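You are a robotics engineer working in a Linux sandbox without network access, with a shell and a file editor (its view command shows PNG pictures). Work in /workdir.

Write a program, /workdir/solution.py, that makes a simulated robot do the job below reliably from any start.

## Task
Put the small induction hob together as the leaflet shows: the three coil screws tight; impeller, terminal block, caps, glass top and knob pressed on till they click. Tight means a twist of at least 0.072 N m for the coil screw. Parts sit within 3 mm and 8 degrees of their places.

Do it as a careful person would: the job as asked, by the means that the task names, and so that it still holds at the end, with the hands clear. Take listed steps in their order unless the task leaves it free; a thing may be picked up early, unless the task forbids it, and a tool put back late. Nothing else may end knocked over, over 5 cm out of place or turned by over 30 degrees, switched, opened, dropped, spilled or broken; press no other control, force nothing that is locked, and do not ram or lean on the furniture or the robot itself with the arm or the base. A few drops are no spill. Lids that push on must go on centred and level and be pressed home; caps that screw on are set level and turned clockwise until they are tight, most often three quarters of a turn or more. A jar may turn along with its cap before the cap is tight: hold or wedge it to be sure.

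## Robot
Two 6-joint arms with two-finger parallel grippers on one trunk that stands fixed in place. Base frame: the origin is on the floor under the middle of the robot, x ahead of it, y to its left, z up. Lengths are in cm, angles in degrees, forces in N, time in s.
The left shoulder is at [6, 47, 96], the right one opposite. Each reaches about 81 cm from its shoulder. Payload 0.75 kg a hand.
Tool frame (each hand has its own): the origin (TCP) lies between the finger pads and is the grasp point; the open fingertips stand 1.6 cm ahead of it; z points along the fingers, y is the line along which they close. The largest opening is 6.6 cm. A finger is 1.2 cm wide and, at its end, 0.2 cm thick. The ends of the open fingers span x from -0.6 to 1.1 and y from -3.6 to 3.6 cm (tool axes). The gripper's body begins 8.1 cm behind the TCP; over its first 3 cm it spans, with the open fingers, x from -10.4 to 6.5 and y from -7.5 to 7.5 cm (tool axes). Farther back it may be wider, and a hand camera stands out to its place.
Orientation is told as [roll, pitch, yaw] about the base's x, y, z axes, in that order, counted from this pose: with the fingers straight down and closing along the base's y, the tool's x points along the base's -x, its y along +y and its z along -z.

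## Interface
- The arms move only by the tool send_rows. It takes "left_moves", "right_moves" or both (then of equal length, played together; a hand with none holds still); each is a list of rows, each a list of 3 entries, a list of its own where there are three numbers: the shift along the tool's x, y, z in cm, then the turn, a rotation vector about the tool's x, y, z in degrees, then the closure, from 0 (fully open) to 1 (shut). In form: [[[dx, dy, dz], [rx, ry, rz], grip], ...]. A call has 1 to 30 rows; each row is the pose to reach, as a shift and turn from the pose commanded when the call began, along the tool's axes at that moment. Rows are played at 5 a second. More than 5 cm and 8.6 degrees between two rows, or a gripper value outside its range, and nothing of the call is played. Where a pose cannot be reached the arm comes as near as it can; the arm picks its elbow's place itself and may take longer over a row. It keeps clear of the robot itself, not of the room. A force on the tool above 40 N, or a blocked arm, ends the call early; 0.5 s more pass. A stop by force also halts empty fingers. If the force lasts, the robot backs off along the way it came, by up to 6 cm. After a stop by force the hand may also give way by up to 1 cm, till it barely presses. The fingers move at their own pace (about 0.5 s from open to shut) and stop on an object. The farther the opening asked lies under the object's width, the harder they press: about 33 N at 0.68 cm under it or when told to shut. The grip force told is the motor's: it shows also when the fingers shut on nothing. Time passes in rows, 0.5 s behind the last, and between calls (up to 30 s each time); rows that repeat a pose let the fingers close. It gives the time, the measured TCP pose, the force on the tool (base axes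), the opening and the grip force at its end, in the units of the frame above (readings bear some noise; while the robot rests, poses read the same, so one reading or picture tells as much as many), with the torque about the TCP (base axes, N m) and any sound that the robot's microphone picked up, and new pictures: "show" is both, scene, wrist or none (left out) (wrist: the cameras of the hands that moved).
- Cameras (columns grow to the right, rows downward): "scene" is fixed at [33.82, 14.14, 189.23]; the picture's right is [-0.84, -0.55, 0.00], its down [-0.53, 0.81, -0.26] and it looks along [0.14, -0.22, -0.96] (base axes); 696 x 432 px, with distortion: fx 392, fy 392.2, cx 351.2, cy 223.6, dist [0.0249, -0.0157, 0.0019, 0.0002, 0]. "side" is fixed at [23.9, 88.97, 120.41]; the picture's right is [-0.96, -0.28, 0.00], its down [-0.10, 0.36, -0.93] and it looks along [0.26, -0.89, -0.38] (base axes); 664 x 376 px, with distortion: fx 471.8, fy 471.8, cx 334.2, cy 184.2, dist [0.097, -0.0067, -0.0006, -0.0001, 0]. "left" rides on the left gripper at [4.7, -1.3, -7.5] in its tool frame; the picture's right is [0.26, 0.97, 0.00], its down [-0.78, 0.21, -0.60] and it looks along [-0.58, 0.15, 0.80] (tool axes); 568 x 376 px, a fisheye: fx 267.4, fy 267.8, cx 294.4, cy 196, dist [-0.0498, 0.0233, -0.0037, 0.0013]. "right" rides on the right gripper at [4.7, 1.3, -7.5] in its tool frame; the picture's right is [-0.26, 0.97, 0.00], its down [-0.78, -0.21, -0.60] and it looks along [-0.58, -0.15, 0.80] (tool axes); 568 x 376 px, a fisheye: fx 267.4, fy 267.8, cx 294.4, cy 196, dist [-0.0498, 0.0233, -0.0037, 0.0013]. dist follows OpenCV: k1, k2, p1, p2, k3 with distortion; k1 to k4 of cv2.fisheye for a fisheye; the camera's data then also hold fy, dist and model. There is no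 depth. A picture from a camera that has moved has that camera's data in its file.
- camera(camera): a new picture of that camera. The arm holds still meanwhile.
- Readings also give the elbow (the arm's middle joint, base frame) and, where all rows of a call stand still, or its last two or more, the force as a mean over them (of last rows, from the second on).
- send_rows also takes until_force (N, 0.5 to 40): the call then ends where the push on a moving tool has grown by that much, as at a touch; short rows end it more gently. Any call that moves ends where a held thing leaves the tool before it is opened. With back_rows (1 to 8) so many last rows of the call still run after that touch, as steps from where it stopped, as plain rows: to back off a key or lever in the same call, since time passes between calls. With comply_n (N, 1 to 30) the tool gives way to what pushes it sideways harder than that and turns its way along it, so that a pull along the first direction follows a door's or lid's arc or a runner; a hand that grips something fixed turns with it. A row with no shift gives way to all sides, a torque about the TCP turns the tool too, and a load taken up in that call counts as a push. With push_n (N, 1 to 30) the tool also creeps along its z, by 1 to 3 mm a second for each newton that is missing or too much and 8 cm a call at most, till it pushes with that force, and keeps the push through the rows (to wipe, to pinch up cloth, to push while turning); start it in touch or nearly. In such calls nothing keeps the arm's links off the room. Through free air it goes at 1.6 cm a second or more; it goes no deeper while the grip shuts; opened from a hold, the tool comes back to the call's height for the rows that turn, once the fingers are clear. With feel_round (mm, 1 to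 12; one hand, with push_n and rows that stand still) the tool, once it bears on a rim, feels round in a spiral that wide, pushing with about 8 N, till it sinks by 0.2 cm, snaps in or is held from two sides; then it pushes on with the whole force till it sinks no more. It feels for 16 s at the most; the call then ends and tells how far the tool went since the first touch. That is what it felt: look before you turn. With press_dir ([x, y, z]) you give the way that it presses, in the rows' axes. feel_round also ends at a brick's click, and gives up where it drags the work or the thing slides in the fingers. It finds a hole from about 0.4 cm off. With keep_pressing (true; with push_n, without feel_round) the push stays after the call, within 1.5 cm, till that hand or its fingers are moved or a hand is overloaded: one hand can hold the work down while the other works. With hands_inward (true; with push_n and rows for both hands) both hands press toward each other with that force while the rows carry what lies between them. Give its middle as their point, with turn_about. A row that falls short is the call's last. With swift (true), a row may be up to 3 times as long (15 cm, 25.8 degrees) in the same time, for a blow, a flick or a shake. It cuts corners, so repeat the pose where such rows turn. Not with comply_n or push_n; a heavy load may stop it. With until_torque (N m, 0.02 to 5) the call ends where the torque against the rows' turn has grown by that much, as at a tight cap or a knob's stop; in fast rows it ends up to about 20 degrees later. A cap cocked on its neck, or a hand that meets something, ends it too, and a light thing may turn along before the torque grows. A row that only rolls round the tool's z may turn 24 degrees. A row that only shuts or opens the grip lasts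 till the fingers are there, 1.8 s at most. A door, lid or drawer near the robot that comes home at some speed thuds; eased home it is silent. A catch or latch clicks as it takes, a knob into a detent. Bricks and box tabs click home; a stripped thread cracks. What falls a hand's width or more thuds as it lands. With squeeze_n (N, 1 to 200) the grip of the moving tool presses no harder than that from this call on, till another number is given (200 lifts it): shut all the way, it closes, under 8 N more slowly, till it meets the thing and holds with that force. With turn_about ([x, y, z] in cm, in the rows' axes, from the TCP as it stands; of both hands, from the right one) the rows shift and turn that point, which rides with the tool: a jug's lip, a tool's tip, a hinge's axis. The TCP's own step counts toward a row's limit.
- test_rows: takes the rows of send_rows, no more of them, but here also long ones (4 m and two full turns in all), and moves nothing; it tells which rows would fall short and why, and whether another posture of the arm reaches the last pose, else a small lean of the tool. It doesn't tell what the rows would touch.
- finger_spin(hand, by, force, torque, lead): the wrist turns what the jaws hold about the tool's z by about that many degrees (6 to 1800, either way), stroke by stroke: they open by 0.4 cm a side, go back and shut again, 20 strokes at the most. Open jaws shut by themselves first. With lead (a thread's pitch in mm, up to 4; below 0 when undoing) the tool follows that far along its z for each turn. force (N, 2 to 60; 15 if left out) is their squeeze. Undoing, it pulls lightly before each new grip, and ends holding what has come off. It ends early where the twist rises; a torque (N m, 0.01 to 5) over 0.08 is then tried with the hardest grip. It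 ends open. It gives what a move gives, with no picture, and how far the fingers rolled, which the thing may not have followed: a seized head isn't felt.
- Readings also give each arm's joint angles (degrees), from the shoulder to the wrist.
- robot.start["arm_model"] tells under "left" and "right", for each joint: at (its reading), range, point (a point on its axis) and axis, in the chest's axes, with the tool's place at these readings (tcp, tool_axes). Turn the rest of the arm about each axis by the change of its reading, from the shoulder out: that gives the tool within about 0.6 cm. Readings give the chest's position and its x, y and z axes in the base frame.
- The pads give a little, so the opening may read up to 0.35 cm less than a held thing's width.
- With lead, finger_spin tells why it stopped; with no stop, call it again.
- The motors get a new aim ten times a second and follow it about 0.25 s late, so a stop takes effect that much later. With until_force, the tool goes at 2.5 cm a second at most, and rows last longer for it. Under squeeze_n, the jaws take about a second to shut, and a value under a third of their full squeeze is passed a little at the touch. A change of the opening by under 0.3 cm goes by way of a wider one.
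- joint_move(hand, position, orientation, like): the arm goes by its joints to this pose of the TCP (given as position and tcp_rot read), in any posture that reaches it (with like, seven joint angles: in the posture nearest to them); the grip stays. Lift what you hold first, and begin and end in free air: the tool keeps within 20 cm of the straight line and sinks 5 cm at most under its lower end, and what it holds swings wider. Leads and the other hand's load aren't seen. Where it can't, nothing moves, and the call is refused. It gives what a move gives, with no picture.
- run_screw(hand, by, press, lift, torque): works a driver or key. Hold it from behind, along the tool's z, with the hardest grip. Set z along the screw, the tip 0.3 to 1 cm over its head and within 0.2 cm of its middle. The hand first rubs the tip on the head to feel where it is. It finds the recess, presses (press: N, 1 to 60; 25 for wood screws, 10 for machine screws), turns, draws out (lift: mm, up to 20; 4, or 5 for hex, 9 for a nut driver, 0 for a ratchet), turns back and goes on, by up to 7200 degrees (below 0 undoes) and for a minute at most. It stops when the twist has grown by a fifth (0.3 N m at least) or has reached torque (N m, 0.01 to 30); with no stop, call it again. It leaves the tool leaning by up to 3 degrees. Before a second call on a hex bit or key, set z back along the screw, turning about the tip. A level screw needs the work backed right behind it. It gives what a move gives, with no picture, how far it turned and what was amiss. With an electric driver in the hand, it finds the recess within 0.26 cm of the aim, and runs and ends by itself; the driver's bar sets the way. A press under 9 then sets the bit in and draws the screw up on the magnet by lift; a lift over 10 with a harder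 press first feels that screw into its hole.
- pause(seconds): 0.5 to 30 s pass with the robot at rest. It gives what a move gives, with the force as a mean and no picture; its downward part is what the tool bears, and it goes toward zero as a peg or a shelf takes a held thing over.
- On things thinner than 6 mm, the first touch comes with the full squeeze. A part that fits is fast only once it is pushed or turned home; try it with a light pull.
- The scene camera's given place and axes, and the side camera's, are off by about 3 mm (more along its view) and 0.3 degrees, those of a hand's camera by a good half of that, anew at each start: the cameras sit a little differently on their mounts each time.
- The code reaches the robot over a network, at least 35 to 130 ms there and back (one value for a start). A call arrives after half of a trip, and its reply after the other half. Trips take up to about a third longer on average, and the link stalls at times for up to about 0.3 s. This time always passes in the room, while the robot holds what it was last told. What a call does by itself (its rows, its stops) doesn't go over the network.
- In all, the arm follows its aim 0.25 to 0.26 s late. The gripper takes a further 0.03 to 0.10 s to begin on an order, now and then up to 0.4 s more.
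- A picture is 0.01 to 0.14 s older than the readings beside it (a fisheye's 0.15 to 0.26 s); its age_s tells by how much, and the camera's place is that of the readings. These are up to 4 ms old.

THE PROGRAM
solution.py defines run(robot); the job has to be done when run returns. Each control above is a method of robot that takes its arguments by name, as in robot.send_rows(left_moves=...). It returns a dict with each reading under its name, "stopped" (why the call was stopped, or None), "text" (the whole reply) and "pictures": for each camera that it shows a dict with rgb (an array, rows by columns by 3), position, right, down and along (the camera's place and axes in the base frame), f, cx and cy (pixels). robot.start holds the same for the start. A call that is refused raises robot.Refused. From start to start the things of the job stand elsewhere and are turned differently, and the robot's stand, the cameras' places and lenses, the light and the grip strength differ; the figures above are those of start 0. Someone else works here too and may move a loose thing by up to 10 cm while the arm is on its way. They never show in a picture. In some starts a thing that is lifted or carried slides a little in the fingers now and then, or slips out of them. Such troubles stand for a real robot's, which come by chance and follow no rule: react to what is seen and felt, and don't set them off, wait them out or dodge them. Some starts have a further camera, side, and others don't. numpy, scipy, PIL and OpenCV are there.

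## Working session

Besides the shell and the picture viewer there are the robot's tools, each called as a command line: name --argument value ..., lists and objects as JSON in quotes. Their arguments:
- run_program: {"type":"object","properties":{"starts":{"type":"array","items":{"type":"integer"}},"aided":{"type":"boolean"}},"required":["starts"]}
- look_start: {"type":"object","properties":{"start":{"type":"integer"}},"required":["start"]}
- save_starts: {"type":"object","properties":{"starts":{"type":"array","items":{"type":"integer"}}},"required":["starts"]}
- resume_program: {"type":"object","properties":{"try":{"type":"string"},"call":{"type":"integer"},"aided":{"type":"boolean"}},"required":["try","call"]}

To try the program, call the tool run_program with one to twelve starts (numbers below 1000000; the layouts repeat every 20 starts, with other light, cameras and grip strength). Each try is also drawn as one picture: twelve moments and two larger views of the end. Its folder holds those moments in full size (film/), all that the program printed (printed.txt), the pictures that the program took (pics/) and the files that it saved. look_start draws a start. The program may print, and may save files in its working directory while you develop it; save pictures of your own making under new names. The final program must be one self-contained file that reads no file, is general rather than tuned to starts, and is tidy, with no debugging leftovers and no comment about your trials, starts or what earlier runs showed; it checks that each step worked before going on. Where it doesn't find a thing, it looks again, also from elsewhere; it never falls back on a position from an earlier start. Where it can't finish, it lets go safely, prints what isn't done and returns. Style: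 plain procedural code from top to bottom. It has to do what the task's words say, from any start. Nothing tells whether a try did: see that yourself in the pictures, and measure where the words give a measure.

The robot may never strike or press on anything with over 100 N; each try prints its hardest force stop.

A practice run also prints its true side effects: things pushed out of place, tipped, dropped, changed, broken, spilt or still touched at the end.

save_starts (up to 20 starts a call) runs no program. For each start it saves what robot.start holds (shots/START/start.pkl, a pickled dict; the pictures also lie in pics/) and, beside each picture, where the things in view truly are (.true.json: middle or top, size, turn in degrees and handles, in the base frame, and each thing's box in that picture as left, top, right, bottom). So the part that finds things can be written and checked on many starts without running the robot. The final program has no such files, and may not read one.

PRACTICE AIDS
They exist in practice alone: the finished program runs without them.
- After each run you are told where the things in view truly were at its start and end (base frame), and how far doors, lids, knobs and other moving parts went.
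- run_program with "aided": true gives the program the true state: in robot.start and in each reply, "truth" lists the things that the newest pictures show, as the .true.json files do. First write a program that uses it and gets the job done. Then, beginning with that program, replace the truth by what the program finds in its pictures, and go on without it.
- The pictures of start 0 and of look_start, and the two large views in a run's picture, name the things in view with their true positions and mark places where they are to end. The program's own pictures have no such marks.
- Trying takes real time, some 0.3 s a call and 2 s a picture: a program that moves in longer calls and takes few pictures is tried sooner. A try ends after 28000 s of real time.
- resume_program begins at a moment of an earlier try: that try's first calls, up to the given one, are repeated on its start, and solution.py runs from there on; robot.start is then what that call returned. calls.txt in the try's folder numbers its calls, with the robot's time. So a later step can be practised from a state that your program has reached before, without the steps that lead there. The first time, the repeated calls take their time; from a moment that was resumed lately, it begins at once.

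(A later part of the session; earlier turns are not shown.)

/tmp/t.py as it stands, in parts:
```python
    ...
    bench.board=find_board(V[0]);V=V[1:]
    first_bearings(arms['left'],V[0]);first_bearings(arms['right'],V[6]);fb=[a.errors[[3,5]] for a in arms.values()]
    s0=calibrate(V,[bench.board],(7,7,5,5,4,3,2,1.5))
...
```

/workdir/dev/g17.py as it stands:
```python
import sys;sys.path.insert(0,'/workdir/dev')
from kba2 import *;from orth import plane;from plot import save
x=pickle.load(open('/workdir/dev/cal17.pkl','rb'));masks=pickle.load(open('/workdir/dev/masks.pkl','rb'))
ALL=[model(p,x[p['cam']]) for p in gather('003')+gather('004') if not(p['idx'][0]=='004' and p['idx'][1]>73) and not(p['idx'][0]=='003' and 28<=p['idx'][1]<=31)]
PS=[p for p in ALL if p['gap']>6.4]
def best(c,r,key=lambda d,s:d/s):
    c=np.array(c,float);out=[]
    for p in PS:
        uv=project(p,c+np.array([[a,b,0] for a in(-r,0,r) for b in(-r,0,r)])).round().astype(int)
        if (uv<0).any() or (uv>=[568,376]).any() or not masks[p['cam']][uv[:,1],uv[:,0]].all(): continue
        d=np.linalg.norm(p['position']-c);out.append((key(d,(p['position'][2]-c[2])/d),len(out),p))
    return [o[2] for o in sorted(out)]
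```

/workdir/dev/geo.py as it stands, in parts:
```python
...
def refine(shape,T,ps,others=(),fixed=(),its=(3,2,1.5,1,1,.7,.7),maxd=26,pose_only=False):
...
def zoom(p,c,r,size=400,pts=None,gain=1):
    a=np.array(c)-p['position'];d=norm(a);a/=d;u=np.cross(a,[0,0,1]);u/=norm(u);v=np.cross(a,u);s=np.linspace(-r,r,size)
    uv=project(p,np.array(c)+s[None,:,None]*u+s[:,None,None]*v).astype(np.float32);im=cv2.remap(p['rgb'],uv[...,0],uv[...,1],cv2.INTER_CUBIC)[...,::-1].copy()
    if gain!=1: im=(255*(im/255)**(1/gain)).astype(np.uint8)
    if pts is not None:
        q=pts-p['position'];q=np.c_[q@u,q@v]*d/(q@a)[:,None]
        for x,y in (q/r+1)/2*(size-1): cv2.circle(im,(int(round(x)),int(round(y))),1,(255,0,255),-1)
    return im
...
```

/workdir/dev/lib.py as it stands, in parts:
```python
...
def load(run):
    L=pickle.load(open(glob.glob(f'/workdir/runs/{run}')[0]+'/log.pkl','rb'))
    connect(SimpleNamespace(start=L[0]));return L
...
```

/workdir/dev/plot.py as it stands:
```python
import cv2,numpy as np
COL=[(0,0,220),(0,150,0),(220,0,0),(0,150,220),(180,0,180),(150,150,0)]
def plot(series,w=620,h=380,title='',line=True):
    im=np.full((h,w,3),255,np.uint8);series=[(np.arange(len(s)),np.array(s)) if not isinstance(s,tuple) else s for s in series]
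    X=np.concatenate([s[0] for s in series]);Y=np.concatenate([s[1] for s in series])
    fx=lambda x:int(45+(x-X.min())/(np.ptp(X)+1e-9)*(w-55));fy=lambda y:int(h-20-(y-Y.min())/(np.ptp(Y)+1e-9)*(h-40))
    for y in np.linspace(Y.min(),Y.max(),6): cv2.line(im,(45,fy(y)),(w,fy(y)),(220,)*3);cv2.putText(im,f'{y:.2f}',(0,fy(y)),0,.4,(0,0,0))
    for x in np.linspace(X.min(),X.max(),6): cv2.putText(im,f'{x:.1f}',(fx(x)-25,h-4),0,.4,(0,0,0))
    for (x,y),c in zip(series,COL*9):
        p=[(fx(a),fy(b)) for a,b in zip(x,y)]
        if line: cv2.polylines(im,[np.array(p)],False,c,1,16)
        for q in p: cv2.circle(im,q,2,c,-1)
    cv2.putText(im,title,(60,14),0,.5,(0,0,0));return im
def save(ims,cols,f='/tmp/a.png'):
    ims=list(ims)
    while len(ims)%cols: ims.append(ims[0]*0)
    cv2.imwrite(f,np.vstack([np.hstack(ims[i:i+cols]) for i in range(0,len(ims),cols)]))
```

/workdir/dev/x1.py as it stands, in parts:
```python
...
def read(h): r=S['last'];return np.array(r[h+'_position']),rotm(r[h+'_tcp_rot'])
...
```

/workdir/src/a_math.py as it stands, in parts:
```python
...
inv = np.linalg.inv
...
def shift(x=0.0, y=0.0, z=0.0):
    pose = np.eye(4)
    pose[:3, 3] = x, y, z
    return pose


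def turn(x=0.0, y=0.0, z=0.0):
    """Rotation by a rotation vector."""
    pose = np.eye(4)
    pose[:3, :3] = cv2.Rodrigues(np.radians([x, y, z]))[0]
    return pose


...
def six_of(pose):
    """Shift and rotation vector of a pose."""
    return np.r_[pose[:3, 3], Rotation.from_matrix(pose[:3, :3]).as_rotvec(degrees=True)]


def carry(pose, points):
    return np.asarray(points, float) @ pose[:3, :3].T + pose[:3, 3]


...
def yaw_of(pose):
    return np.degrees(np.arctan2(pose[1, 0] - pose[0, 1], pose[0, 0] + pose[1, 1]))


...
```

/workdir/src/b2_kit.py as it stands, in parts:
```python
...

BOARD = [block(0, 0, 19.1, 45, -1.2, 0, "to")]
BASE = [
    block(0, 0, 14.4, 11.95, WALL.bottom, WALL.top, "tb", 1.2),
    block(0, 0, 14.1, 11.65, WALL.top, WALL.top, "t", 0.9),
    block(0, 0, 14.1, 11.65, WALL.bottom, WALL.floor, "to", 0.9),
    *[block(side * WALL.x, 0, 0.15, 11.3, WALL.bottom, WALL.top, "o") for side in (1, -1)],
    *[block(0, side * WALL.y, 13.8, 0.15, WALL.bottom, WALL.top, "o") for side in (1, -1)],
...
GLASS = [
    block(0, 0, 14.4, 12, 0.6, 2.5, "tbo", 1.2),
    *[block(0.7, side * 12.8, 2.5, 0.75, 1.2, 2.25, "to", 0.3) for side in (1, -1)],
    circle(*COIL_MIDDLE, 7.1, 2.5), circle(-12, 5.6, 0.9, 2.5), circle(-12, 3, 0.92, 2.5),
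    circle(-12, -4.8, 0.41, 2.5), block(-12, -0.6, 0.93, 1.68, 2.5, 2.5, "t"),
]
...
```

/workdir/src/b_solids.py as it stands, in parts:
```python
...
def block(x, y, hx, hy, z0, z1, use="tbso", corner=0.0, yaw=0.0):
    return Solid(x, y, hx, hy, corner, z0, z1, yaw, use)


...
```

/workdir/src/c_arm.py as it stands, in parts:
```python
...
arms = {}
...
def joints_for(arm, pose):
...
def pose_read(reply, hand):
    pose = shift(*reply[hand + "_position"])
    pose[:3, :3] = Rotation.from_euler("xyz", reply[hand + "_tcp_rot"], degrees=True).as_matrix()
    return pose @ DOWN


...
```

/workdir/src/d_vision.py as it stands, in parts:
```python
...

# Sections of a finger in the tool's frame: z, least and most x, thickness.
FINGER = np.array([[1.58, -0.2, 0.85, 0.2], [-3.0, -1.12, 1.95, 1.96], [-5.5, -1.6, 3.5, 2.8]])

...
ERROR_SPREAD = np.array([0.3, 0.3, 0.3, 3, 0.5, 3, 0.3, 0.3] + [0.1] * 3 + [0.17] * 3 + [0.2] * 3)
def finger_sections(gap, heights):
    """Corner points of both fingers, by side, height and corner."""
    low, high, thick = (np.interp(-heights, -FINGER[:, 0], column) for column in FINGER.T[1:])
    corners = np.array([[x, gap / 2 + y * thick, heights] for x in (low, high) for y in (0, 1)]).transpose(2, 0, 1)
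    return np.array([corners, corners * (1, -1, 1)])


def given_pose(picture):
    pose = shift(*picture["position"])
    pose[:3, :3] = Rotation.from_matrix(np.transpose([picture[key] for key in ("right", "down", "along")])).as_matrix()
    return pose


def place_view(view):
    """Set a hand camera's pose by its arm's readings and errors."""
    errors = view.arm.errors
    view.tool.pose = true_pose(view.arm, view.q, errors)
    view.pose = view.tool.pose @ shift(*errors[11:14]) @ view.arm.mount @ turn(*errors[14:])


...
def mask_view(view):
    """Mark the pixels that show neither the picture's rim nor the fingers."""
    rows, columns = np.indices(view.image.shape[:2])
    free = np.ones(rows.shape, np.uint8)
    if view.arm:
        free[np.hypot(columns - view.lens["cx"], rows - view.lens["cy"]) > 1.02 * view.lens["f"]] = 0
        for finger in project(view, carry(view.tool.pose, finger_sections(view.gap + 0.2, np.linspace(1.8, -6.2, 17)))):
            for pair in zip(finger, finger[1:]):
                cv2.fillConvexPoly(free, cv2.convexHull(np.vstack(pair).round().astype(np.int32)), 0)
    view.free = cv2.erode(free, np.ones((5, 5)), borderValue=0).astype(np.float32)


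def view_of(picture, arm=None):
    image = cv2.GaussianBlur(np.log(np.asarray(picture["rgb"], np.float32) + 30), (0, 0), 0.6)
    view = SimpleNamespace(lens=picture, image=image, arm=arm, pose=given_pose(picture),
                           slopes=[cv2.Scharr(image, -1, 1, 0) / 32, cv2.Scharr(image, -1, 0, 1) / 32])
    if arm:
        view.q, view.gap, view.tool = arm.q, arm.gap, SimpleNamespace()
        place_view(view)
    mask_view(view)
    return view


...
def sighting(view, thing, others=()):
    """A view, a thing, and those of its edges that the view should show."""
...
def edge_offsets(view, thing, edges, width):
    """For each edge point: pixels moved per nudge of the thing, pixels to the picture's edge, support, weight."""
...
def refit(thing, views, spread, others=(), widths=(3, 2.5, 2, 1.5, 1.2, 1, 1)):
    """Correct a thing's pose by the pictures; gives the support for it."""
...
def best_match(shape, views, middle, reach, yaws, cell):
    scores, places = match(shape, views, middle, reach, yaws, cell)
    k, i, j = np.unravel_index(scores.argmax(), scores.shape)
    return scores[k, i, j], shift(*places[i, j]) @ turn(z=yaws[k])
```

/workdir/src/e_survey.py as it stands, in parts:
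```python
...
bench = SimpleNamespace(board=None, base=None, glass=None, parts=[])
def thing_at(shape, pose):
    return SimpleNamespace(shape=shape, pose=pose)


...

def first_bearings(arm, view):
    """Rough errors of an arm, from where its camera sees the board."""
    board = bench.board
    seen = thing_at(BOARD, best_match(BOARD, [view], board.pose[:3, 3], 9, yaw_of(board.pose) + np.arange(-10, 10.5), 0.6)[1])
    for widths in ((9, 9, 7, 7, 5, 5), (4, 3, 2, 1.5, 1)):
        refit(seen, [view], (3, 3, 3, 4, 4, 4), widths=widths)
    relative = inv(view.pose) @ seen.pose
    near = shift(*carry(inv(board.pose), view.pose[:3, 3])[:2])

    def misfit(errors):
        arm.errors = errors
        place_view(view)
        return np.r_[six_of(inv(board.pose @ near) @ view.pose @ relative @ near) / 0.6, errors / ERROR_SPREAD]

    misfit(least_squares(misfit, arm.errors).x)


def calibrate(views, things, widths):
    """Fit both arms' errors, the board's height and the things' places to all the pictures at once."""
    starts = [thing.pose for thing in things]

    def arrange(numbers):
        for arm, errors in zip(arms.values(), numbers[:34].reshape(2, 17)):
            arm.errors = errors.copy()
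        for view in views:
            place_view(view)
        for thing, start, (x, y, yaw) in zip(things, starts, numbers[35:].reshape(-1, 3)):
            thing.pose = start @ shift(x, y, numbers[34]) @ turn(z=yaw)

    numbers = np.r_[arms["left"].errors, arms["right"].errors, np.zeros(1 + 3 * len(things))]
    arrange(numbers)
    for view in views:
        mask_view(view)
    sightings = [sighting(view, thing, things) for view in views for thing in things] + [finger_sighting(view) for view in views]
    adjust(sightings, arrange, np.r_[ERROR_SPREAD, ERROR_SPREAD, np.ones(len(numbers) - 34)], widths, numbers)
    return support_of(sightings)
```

View /tmp/a.png

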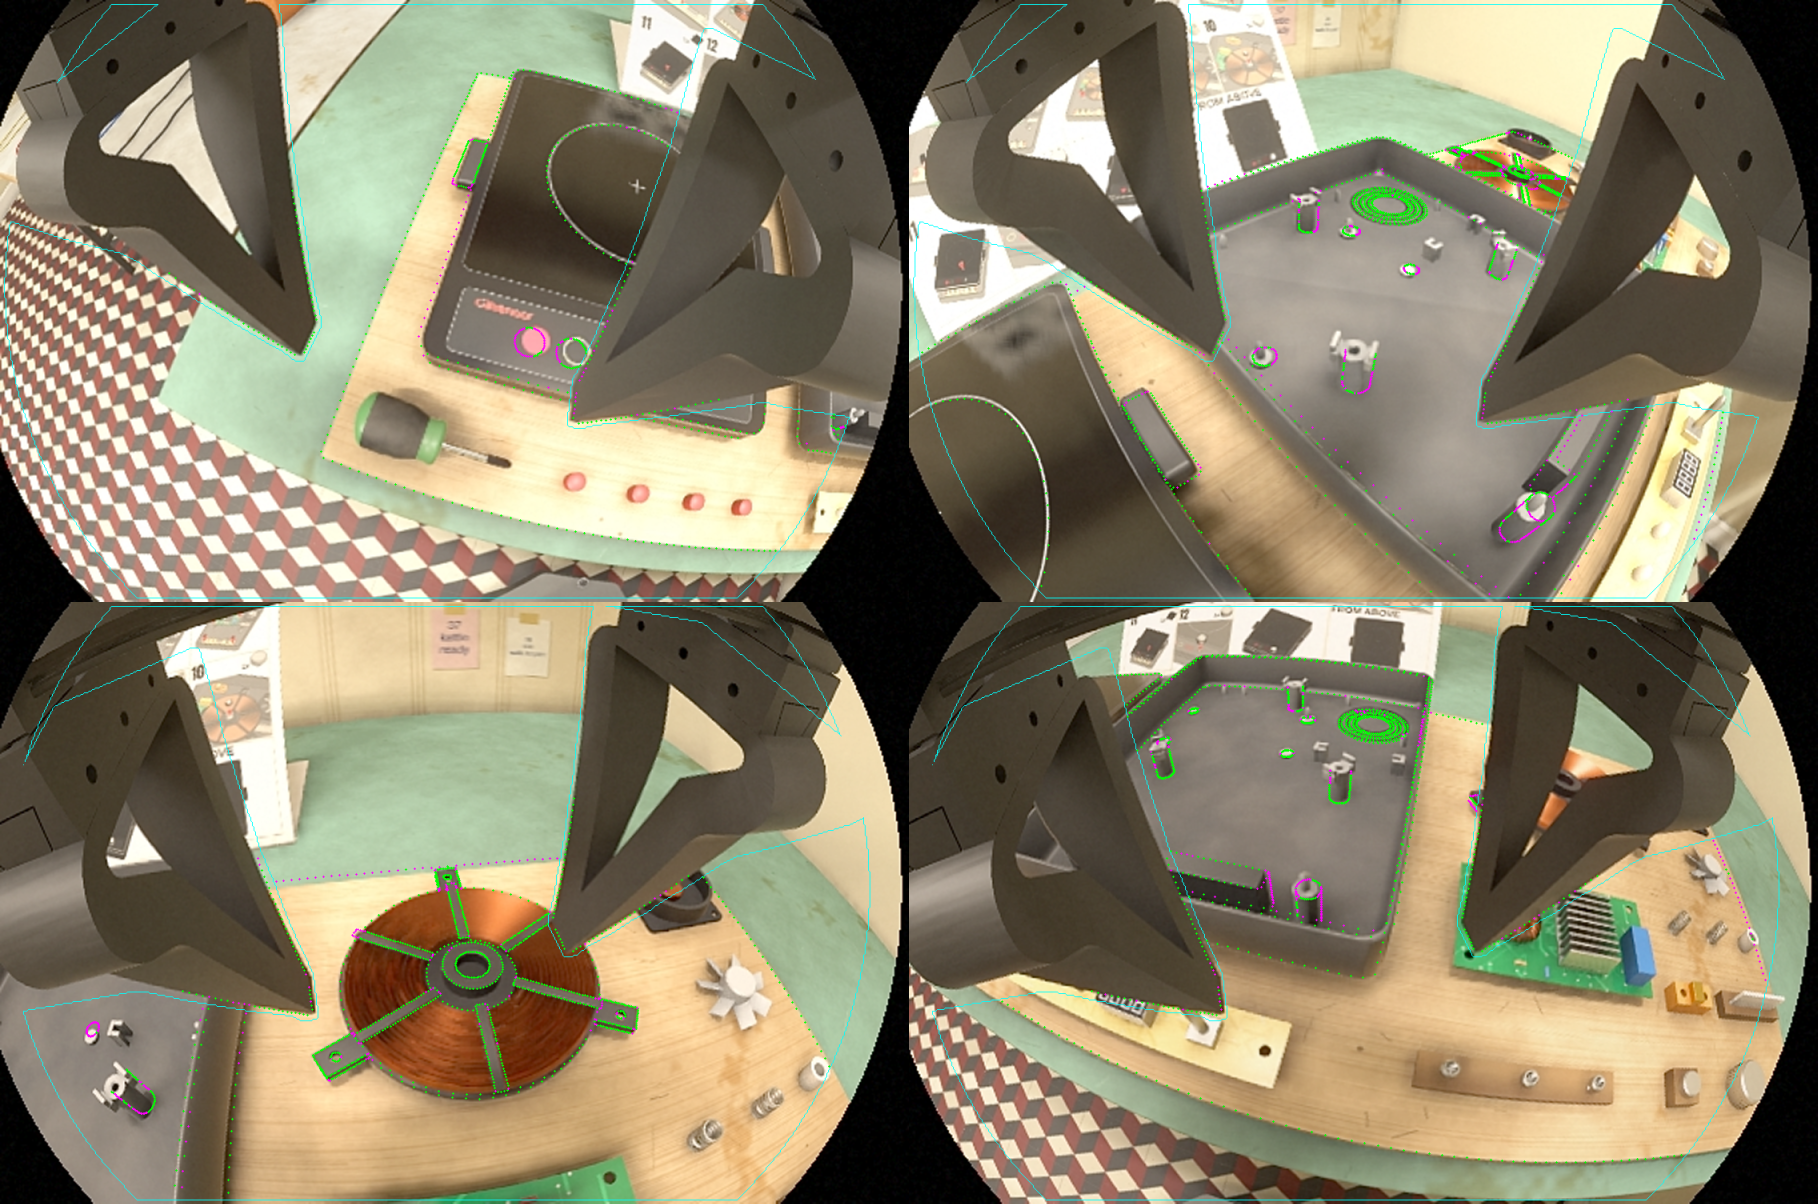

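```bash
cd /workdir && cat > /tmp/t2.py <<'E'
exec(open('/workdir/dev/lib.py').read())
L=load('015_start0')
for i,d in enumerate(L):
    if d['call']=='camera' and 'scene' not in d['pictures']:
        h=list(d['pictures'])[0];p=d['pictures'][h];T=given_pose(p)@inv(arms[h].mount)
        print(i,h,p['age_s'],d['taken'] if 'taken' in d else '',d['time'],six_of(inv(pose_read(d,h))@T),joints_for(arms[h],T)-joints_for(arms[h],pose_read(d,h)))
L=load('003*')
for i,d in list(enumerate(L))[2:8]:
        h=list(d['pictures'])[0];p=d['pictures'][h];T=given_pose(p)@inv(arms[h].mount)
        print(i,h,p['age_s'],d['time'],six_of(inv(pose_read(d,h))@T))
E
python /tmp/t2.py; cat dev/x1.py | sed -n 1,60p; cat dev/ba.py | sed -n 1,50p
```

```text
7 left 0.184  10.1 [-0.07 -0.01  0.01 -0.05  0.02 -0.02] [ 0.    0.15 -0.18  0.04  0.06 -0.03]
9 left 0.192  12.1 [-0.07 -0.02 -0.01 -0.03 -0.05 -0.05] [-0.05  0.06 -0.14  0.02  0.02 -0.11]
11 left 0.19  13.9 [-0.06 -0.03 -0.04 -0.02  0.   -0.08] [-0.01  0.11 -0.31  0.01  0.21 -0.08]
13 left 0.188  16.0 [-0.02 -0.03  0.01  0.08  0.07  0.  ] [-0.02  0.08 -0.11 -0.06  0.11  0.01]
15 left 0.173  17.8 [-0.07 -0.01 -0.    0.05  0.05 -0.09] [ 0.04  0.14 -0.27 -0.07  0.15 -0.02]
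17 left 0.198  19.5 [-0.09 -0.04 -0.    0.06  0.05 -0.07] [-0.05  0.22 -0.47 -0.01  0.31 -0.14]
20 right 0.173  24.7 [-0.07 -0.01 -0.02 -0.01 -0.03  0.08] [-0.05  0.09 -0.14 -0.01  0.02  0.04]
22 right 0.181  26.8 [-0.05 -0.    0.02 -0.02 -0.12 -0.07] [-0.01  0.04 -0.04  0.07 -0.1  -0.1 ]
24 right 0.179  28.6 [-0.06 -0.02  0.    0.05 -0.07  0.08] [-0.02  0.06 -0.11 -0.08  0.01  0.09]
26 right 0.188  30.6 [ 0.03  0.06  0.02 -0.01 -0.06  0.07] [ 0.05 -0.11  0.21  0.04 -0.15  0.11]
28 right 0.172  32.5 [-0.05  0.03 -0.03  0.   -0.14 -0.01] [ 0.03 -0.   -0.06 -0.06 -0.07  0.04]
30 right 0.19  34.1 [-0.1   0.02  0.01 -0.   -0.09  0.  ] [ 0.04  0.16 -0.33  0.02  0.08  0.05]
2 right 0.194 5.7 [-0.    0.01  0.01 -0.06 -0.06 -0.03]
3 right 0.206 7.7 [-0.02  0.01  0.03 -0.05 -0.06  0.02]
4 right 0.208 9.7 [-0.02  0.02 -0.    0.02 -0.03  0.02]
5 right 0.212 12.0 [-0.02  0.02 -0.02  0.    0.02  0.05]
6 right 0.215 14.2 [-0.04  0.03  0.    0.01 -0.05 -0.04]
7 right 0.205 16.4 [ 0.01  0.04  0.02  0.01 -0.02 -0.02]
import numpy as np
from scipy.spatial.transform import Rotation as Rot
R0=np.diag([-1.,1,-1])
SH={'left':np.array([6,47,96.]),'right':np.array([6,-47,96.])};SG={'left':-1,'right':1}
def rotm(rpy): return Rot.from_euler('xyz',rpy,degrees=True).as_matrix()@R0
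def rv(v): return Rot.from_rotvec(np.radians(v)).as_matrix()
def Rz(a): c,s=np.cos(np.radians(a)),np.sin(np.radians(a));return np.array([[c,-s,0],[s,c,0],[0,0,1]])
def Ry(a): c,s=np.cos(np.radians(a)),np.sin(np.radians(a));return np.array([[c,0,s],[0,1,0],[-s,0,c]])
def joints(h,d):
    q=np.array(d[h+'_joint angles'])[[0,1,3,4,5,6]];return q*[SG[h],1,1,SG[h],1,SG[h]]
def fk(h,q,full=False):
    R=Rz(q[0])@Ry(q[1]);e=SH[h]+R@[5.955,0,30];R=R@Ry(q[2]);w=e+R@[0,0,30];R=R@Rz(q[3])@Ry(q[4])@Rz(q[5])
    return (w+R[:,2]*19.97,R)+((e,w) if full else ())
def ik(h,p,R):
    w=p-19.97*R[:,2]-SH[h];a=np.hypot(5.955,30);o=np.degrees(np.arctan2(5.955,30));D=np.linalg.norm(w)
    b=np.arccos(np.clip((D*D-a*a-900)/(60*a),-1,1))
    q0=np.degrees(np.arctan2(w[1],w[0]));q1=np.degrees(np.arctan2(np.hypot(*w[:2]),w[2])-np.arctan2(30*np.sin(b),a+30*np.cos(b)))-o;q2=np.degrees(b)+o
    M=(Rz(q0)@Ry(q1+q2)).T@R
    return np.array([q0,q1,q2,*np.degrees([np.arctan2(M[1,2],M[0,2]),np.arccos(M[2,2]),np.arctan2(M[2,1],-M[2,0])])])
import pickle,time
np.set_printoptions(suppress=True,linewidth=200)
LOG=[];CMD={};GR={'left':0,'right':0};S={}
def note(r,tag=''):
    if 'time' in r: S['last']=r
    d={k:v for k,v in {**S['last'],**r}.items() if k!='pictures'}
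    d['pictures']={c:dict(p) for c,p in (r.get('pictures') or {}).items()}
    d['tag']=tag;d['cmd']={h:(p.copy(),R.copy()) for h,(p,R) in CMD.items()}
    LOG.append(d);return r
def read(h): r=S['last'];return np.array(r[h+'_position']),rotm(r[h+'_tcp_rot'])
def begin(robot):
    S['robot']=robot;S['last']=robot.start
    for h in SH: CMD[h]=read(h)
    note(robot.start,'start')
def finish(): pickle.dump(LOG,open('log.pkl','wb'))
def extra(r): return ' | '.join(l for l in r['text'].split('\n') if not any(l.startswith(k) for k in ('time','left_','right_','chest','left joints allow','right joints allow')))
def say(h,r,tag):
    p,R=read(h)
    print(len(LOG)-1,tag,h[0],'t',r['time'],'cmd',CMD[h][0].round(2),'err',(p-CMD[h][0]).round(2),'dq',(ik(h,*CMD[h])-ik(h,p,R)).round(1),'F',r[h+'_ft_force'],'gap',r[h+'_finger_gap'],r[h+'_gripper_force'],r['stopped'] or '',extra(r))
def split(h,p,R):
    z=R[:,2];ax=np.cross([0,0,-1],z);lean=ax/(np.linalg.norm(ax)+1e-12)*np.degrees(np.arccos(np.clip(-z[2],-1,1)))
    M=rv(lean).T@R@R0;w=p-19.97*z;az=np.degrees(np.arctan2(*(w-SH[h])[1::-1]))
    return np.r_[w,lean,az+(np.degrees(np.arctan2(M[1,0],M[0,0]))-az+180)%360-180]
def join(v): R=rv(v[3:6])@Rz(v[6])@R0;return v[:3]+19.97*R[:,2],R
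def rows(h,poses,g=None):
    p0,Ra=CMD[h];return [[list(Ra.T@(p-p0)),list(np.degrees(Rot.from_matrix(Ra.T@R).as_rotvec())),GR[h]] for p,R in poses]
def play(h,poses,show='none',tag='',**kw):
    for i in range(0,len(poses),20):
        ps=poses[i:i+20]
        r=S['robot'].send_rows(**{h+'_moves':rows(h,ps)},show=show if i+20>=len(poses) else 'none',**kw)
        CMD[h]=ps[-1];note(r,tag)
        if S.get('v',1): say(h,r,tag)
        if r['stopped']: CMD[h]=read(h);break
    return r
def go(h,p=None,R=None,g=None,step=3.,hold=0,**kw):
    p=CMD[h][0] if p is None else np.array(p,float);R=CMD[h][1] if R is None else R
    if g is not None: GR[h]=g
    a=split(h,*CMD[h]);b=split(h,p,R)
    n=max(1,int(np.ceil(max(np.linalg.norm(p-CMD[h][0])/step,np.linalg.norm((b-a)[3:])/7))))
    return play(h,[join(a+(b-a)*min(i,n)/n) for i in range(1,n+1+hold)],**kw)
def tool(h,p,tilt,spin=0,yaw=None):
# plane bundle adjustment of hand pictures on the board's grain
import sys;sys.path.insert(0,'/workdir/dev')
from cam import *
import glob,time
from scipy.spatial.transform import Rotation as Rot
import scipy.sparse as sp, scipy.sparse.linalg as spl
Z=75.2
def moved(p,d):
    q=dict(p);R=Rot.from_rotvec(d[3:]).as_matrix()@camR(p)
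    q['position']=np.array(p['position'])+d[:3];q['right'],q['down'],q['along']=R.T;return q
X0,X1,Y0,Y1=33,78,-49,46
def grid(res):
    xs=np.arange(X1,X0,-res);ys=np.arange(Y1,Y0,-res)
    return np.stack(np.broadcast_arrays(xs[:,None],ys[None],Z),-1)
def ortho(p,G,mask=None,maxd=38):
    uv=project(p,G).astype(np.float32)
    im=cv2.remap(p['rgb'],uv[...,0],uv[...,1],cv2.INTER_CUBIC)
    m=np.ones(p['rgb'].shape[:2],np.uint8) if mask is None else mask.astype(np.uint8)
    ok=cv2.remap(m,uv[...,0],uv[...,1],cv2.INTER_NEAREST)>0
    d=np.linalg.norm(G-p['position'],axis=-1)
    if p['model']=='fisheye': ok&=(d<maxd)&((p['position'][2]-Z)/d>.42)
    return im,ok
def fingermask(ps):
    m=np.percentile([p['rgb'].max(-1) for p in ps],95,axis=0)>125
    return cv2.erode(cv2.morphologyEx(m.astype(np.uint8),cv2.MORPH_CLOSE,np.ones((9,9))),np.ones((9,9)),borderValue=0)>0
def solve(P,obs,npt,X,its=12,prior=None,sig=.7):
    # obs rows: cam, point, u, v
    ci=obs[:,0].astype(int);pi=obs[:,1].astype(int);n=len(P);P0=prior
    for it in range(its):
        r=np.zeros((len(obs),2));Jc=np.zeros((len(obs),2,6))
        for c in range(n):
            k=ci==c
            if not k.any(): continue
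            u=project(P[c],X[pi[k]]);r[k]=obs[k,2:]-u
            for j in range(6):
                d=np.zeros(6);d[j]=1e-5;Jc[k,:,j]=(project(moved(P[c],d),X[pi[k]])-u)/1e-5
        e=np.linalg.norm(r,axis=1);s=max(sig,np.median(e)*1.5);w=1/np.sqrt(1+(e/s)**2)
        J=np.concatenate([Jc,-Jc[:,:,:2]],2)*w[:,None,None]
        cols=np.concatenate([ci[:,None]*6+np.arange(6),6*n+pi[:,None]*2+np.arange(2)],1)
        A=sp.csr_matrix((J.ravel(),(np.repeat(np.arange(2*len(obs)),8),np.repeat(cols[:,None],2,1).ravel())),shape=(2*len(obs),6*n+2*npt))
        pw=np.r_[np.tile([.3,.3,.3,3,3,3],n),np.full(2*npt,1e-3)]
        pr=np.zeros(len(pw))
        for c in range(n):
            pr[6*c:6*c+3]=P0[c]['position']-P[c]['position'];pr[6*c+3:6*c+6]=Rot.from_matrix(camR(P0[c])@camR(P[c]).T).as_rotvec()
        d=spl.spsolve((A.T@A+sp.diags(pw**2)).tocsc(),A.T@(r*w[:,None]).ravel()+pw**2*pr)
        P=[moved(P[c],d[6*c:6*c+6]) for c in range(n)];X=X.copy();X[:,:2]+=d[6*n:].reshape(-1,2)
    print('median px',np.median(e),len(e))
    return P,X,e
def wood(im,ok):
    f=cv2.GaussianBlur(im.astype(np.float32),(0,0),1)+1
```

```bash
cd /workdir && cat > /tmp/t2.py <<'E'
import sys;sys.path.insert(0,'/workdir/dev')
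from g17 import *;from geo import *
exec(open('/workdir/src/b2_kit.py').read())
for p in PS: p['free']=masks[p['cam']]
B=shift(58.9,-1.3,75.2);G=shift(58.9,27.7,75.2)
_,B=refine(BASE,B,PS,pose_only=True,its=(5,4,3,2,1,1));_,G=refine(GLASS,G,PS,pose_only=True,its=(5,4,3,2,1,1))
o=[(BASE,B),(GLASS,G)]
for hx in (18.5,19.1): s,T=refine([block(0,0,hx,45,-1.2,0,'to')],shift(55.3,-1.3,75.2),PS,o,its=(4,4,4,4,3,3,3,2,2,2,1,1,1,1),maxd=45)
s,B=refine(BASE,B,PS,its=(1.5,1,1,1,.7,.7))
s2,G=refine(GLASS,G,PS,its=(1.5,1,1,1,.7,.7))
ims=[]
for c,r in [((-13.5,11,3),3),((-13.5,-11,3),3),((-1.73,6.93,3),2)]:
    c=carry(B,c);b=best(c,r*.6);l=best(c,r*.6,key=lambda d,s:d*(s+.1)**1.5)
    for p in (b[0],b[1],l[0],l[1]): ims.append(zoom(p,c,r,400,gain=1.7))
save(ims,4)
E
python /tmp/t2.py
```

```text
pose [58.82 -1.23 75.2 ] 0.12
pose [58.87 28.01 75.2 ] 0.47
pose [55.63 -1.17 75.2 ] 0.2
  0 xy 0.00 0.00 h 19.03 45.15 z -1.20 -0.03 t0.88
pose [55.63 -1.17 75.2 ] 0.2
  0 xy 0.00 0.00 h 19.03 45.15 z -1.20 -0.03 t0.88
pose [58.68 -1.22 75.2 ] 0.28
  0 xy 0.00 0.00 h 14.28 11.99 z 1.04 4.73 t0.68 b0.58
  1 xy 0.00 0.00 h 14.25 11.71 z 4.71 4.71 t0.44
  2 xy 0.00 0.00 h 13.86 11.58 z 0.85 1.19 t0.42
  7 xy 9.15 -7.55 h 1.50 1.50 z 1.17 1.17 t0.88
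  8 xy 9.15 -7.56 h 1.78 1.78 z 1.19 1.19 t0.93
  9 xy 9.14 -7.56 h 2.14 2.14 z 1.19 1.19 t0.93
  10 xy 9.15 -7.56 h 2.41 2.41 z 1.19 1.19 t0.93
  11 xy 9.14 -7.56 h 2.78 2.78 z 1.19 1.19 t0.92
  12 xy 9.16 -7.56 h 3.06 3.06 z 1.18 1.18 t0.90
  13 xy 10.41 -0.07 h 0.65 0.65 z 1.13 3.58 s0.46
  14 xy -1.48 7.07 h 0.68 0.68 z 1.10 3.58 s0.39
  15 xy -1.56 -6.96 h 0.64 0.64 z 1.19 3.58 b0.60 s0.41
  16 xy 7.91 -1.95 h 0.61 0.61 z 1.18 1.42 t0.63
  17 xy 2.44 9.68 h 0.63 0.63 z 1.18 1.24 t0.53
  18 xy 2.40 -1.87 h 0.51 0.51 z 1.18 1.33 t0.63
  19 xy 7.99 9.75 h 0.51 0.51 z 1.18 1.20 t0.67
  20 xy -11.86 7.93 h 0.62 0.62 z 1.14 3.84 t0.60 s0.49
  21 xy -11.87 -7.69 h 0.61 0.61 z 1.24 3.92 t0.61 b0.54 s0.51
  22 xy -11.87 0.10 h 0.60 5.57 z 1.20 3.89 t0.65 b0.58 s0.55
pose [58.62 28.02 75.2 ] 0.35
  0 xy 0.00 0.00 h 14.35 11.98 z 0.62 2.47 t0.67 b0.60
  1 xy 0.81 12.87 h 2.56 0.68 z 1.20 2.33 t0.89
  2 xy 1.00 -12.79 h 2.45 0.70 z 1.20 2.26 t0.57
  3 xy 2.38 -0.00 h 7.06 7.06 z 2.70 2.70 t0.56
  4 xy -11.72 5.51 h 0.90 0.90 z 2.53 2.53 t0.93
  5 xy -11.72 2.93 h 0.94 0.94 z 2.53 2.53 t0.89
  6 xy -11.71 -4.82 h 0.44 0.44 z 2.54 2.54 t0.91
  7 xy -11.73 -0.60 h 0.93 1.69 z 2.53 2.53 t0.73
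```

View /tmp/a.png

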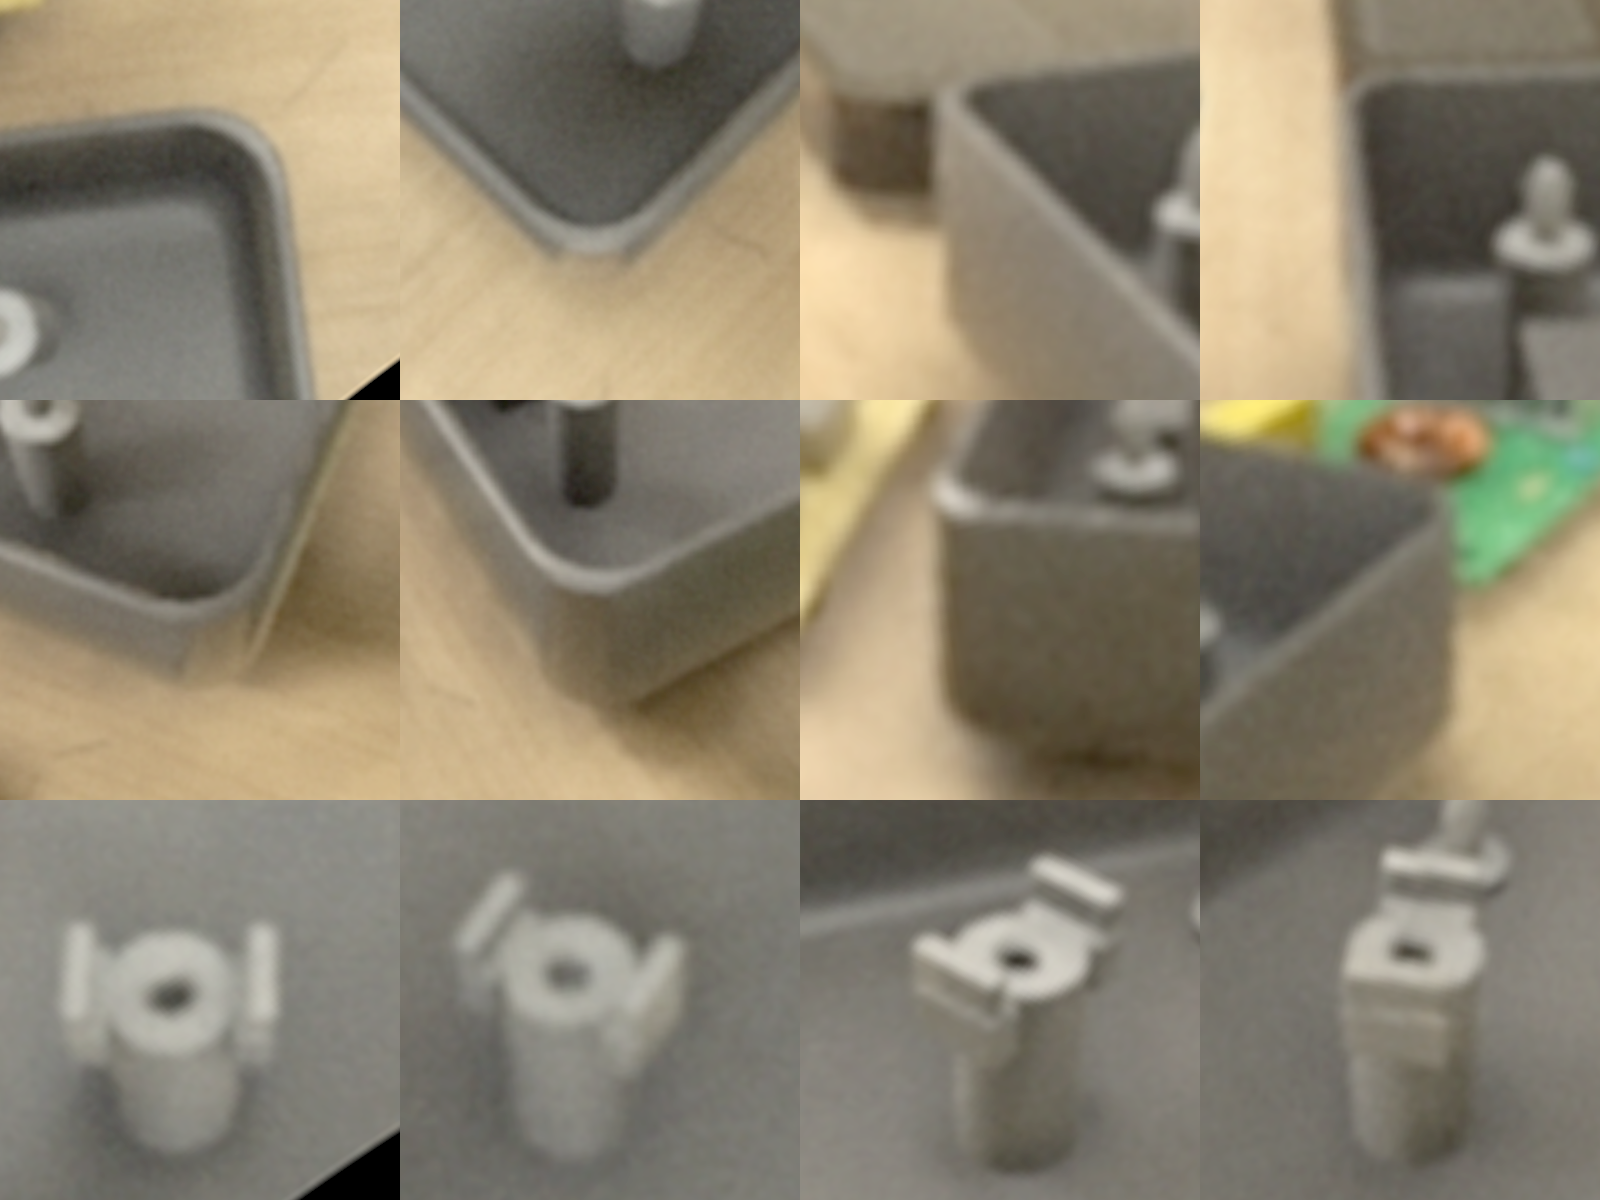

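```bash
cd /workdir && python - <<'E'
s=open('src/d_vision.py').read()
s=s.replace('''# Sections of a finger in the tool's frame: z, least and most x, thickness.
FINGER = np.array([[1.58, -0.2, 0.85, 0.2], [-3.0, -1.12, 1.95, 1.96], [-5.5, -1.6, 3.5, 2.8]])''','''# Sections of a finger in the tool's frame: z, least and most x, least and most y beyond the opening.
FINGER = np.array([[1.58, -0.2, 0.85, 0, 0.25], [-3.0, -1.12, 1.95, 0, 1.96], [-4.0, -1.4, 2.3, -0.1, 2.5],
                   [-4.5, -1.6, 3.1, -0.2, 3.2], [-5.5, -1.9, 3.7, -0.4, 3.6]])''')
s=s.replace('''    low, high, thick = (np.interp(-heights, -FINGER[:, 0], column) for column in FINGER.T[1:])
    corners = np.array([[x, gap / 2 + y * thick, heights] for x in (low, high) for y in (0, 1)]).transpose(2, 0, 1)''','''    bounds = [np.interp(-heights, -FINGER[:, 0], column) for column in FINGER.T[1:]]
    corners = np.array([[x, gap / 2 + y, heights] for x in bounds[:2] for y in bounds[2:]]).transpose(2, 0, 1)''')
s=s.replace("np.linspace(1.8, -6.2, 17)","np.linspace(1.8, -8, 21)")
s=s.replace('''    image = cv2.GaussianBlur(np.log(np.asarray(picture["rgb"], np.float32) + 30), (0, 0), 0.6)''','''    image = cv2.GaussianBlur(np.asarray(picture["rgb"], np.float32) / 128, (0, 0), 0.6)''')
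open('src/d_vision.py','w').write(s)
s=open('src/e_survey.py').read()
a=s.index('def first_bearings');b=s.index('def calibrate')
s=s[:a]+'''def first_bearings(views):
    """Rough errors of the arms and place of the board, from where each picture in turn shows the board."""
    board, start, fixes = bench.board, bench.board.pose, []

    def misfit(numbers):
        set_errors(numbers, [view for view, _, _ in fixes])
        board.pose = start @ shift(*numbers[34:37]) @ turn(z=numbers[37])
        misses = [firmness @ six_of(inv(seen) @ inv(view.pose) @ board.pose) for view, seen, firmness in fixes]
        return np.r_[np.ravel(misses), numbers / np.r_[ERROR_SPREAD, ERROR_SPREAD, 1, 1, 1, 0.5]]

    numbers = np.zeros(38)
    for view in views:
        place_view(view)
        first = not any(other.arm is view.arm for other, _, _ in fixes)
        yaws = yaw_of(board.pose) + (np.arange(-10, 10.5) if first else np.arange(-2, 2.5))
        seen = thing_at(BOARD, best_match(BOARD, [view], board.pose[:3, 3], 9 if first else 2, yaws, 0.5)[1])
        for widths in ((9, 9, 7, 7, 5, 5), (4, 3, 2, 1.5, 1)):
            refit(seen, [view], (2, 2, 1, 2, 2, 2), widths=widths)
        per_nudge, _, support, _ = edge_offsets(*sighting(view, seen), 1.5)
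        _, sizes, axes = np.linalg.svd(per_nudge * support[:, None] / 12, full_matrices=False)
        fixes.append((view, inv(view.pose) @ seen.pose, sizes[:, None] * axes))
        numbers = least_squares(misfit, numbers, loss="soft_l1", f_scale=2, max_nfev=8).x
        misfit(numbers)


def set_errors(numbers, views):
    for arm, errors in zip(arms.values(), numbers[:34].reshape(2, 17)):
        arm.errors = errors.copy()
    for view in views:
        place_view(view)


'''+s[b:]
s=s.replace('''        for arm, errors in zip(arms.values(), numbers[:34].reshape(2, 17)):
            arm.errors = errors.copy()
        for view in views:
            place_view(view)
        for thing''','''        set_errors(numbers, views)
        for thing''')
open('src/e_survey.py','w').write(s)
t=open('/tmp/t.py').read()
t=t.replace("first_bearings(arms['left'],V[0]);first_bearings(arms['right'],V[6]);fb=[a.errors[[3,5]] for a in arms.values()]","first_bearings([V[i] for i in (0,6,1,7)]);fb=[a.errors[[3,5]] for a in arms.values()]+[six_of(bench.board.pose)]")
open('/tmp/t.py','w').write(t)
E
sed -i 's/block(0, 0, 19.1, 45, -1.2/block(0, 0, 19, 45, -1.2/' src/b2_kit.py
python /tmp/t.py 1 18 10 0
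```

```text
1 [array([4.2 , 2.38]), array([0.01, 3.14]), array([55.94, -2.02, 76.23, -0.  ,  0.  , -0.03])] 0.68 0.54 [58.95 28.94] 0 0.4 [57.75 28.54] -177 0.43 [ 64.35 -26.76] 0
    0.58 [array([56.52, -2.77, 75.3 , -1.09]), array([  58.21,   28.76,   75.3 , -177.15]), array([59.33, 28.98, 75.3 ,  0.46]), array([ 64.5 , -26.64,  76.3 ,  -1.11])] 3.2
    [-0.67  0.47 -0.49  5.62 -1.92 -1.3   0.86 -0.12 -0.17  0.1  -0.14 -0.08  0.01 -0.   -0.32 -0.31 -0.14]
    [-1.64 -0.44 -0.85  1.23  2.5   2.68  0.81  0.07  0.16 -0.11  0.14  0.26  0.02  0.28 -0.74  0.48  0.3 ]
18 [array([-1.07,  1.55]), array([-3.74, -1.02]), array([55.4 , -3.52, 77.  , -0.  ,  0.  , -1.26])] 0.7 0.48 [58.45 27.46] -3 0.35 [57.65 27.86] -177 0.37 [ 64.05 -28.44] -4
    0.52 [array([55.57, -3.76, 75.96, -1.76]), array([  57.83,   27.56,   75.96, -177.32]), array([58.67, 27.18, 75.96, -1.79]), array([ 64.23, -27.89,  76.96,  -1.77])] 3.2
    [ 0.53  0.34 -0.14 -0.42 -0.56  0.13  0.66  0.14 -0.04  0.17 -0.02  0.04  0.14 -0.11  0.05 -0.38 -0.26]
    [-1.43 -0.37 -1.18 -2.04  1.34 -2.23  1.31 -0.25  0.04 -0.17  0.03  0.07  0.04  0.25 -0.32  0.19  0.1 ]
10 [array([0.58, 1.15]), array([-1.07,  2.35]), array([56.03, -2.92, 76.21, -0.  ,  0.  , -0.34])] 0.73 0.57 [58.54 28.74] 0 0.39 [57.74 27.94] 180 0.54 [ 64.54 -25.66] 0
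    0.65 [array([55.87, -0.98, 75.69,  0.47]), array([  57.63,   27.65,   75.69, -179.62]), array([58.52, 28.15, 75.69,  0.29]), array([ 64.52, -24.84,  76.69,   0.58])] 3.2
    [-0.02 -0.04 -0.27  2.25  1.34 -2.31  0.41  0.33 -0.   -0.13 -0.    0.13  0.09 -0.28 -0.08  0.12 -0.01]
    [-0.29 -0.51 -1.36  1.94  0.57  0.86  0.47  0.22  0.01  0.12  0.01 -0.12 -0.02  0.34 -0.38 -0.2   0.22]
0 [array([1.54, 2.98]), array([-2.14,  0.26]), array([60.18, -4.26, 68.87,  0.  , -0.  , -3.15])] 0.61 0.29 [59.12 28.36] -3 0.33 [57.52 27.56] 180 0.15 [43.02 37.16] 44
    0.53 [array([60.15, -5.05, 72.04, -3.19]), array([ 57.45,  27.28,  72.04, 178.79]), array([59.02, 27.74, 72.04, -1.91]), array([42.46, 37.02, 73.04, 43.92])] 3.4
    [-0.13  0.45  0.67  0.14  0.13  1.79 -0.34  0.63 -0.07  0.1  -0.11 -0.22  0.14  0.04 -0.14 -0.08 -0.2 ]
    [-1.01 -0.97 -0.79 -3.73  0.03  0.56 -1.12 -0.67  0.08 -0.09  0.1   0.2  -0.08 -0.44  0.2   0.74  0.08]
```

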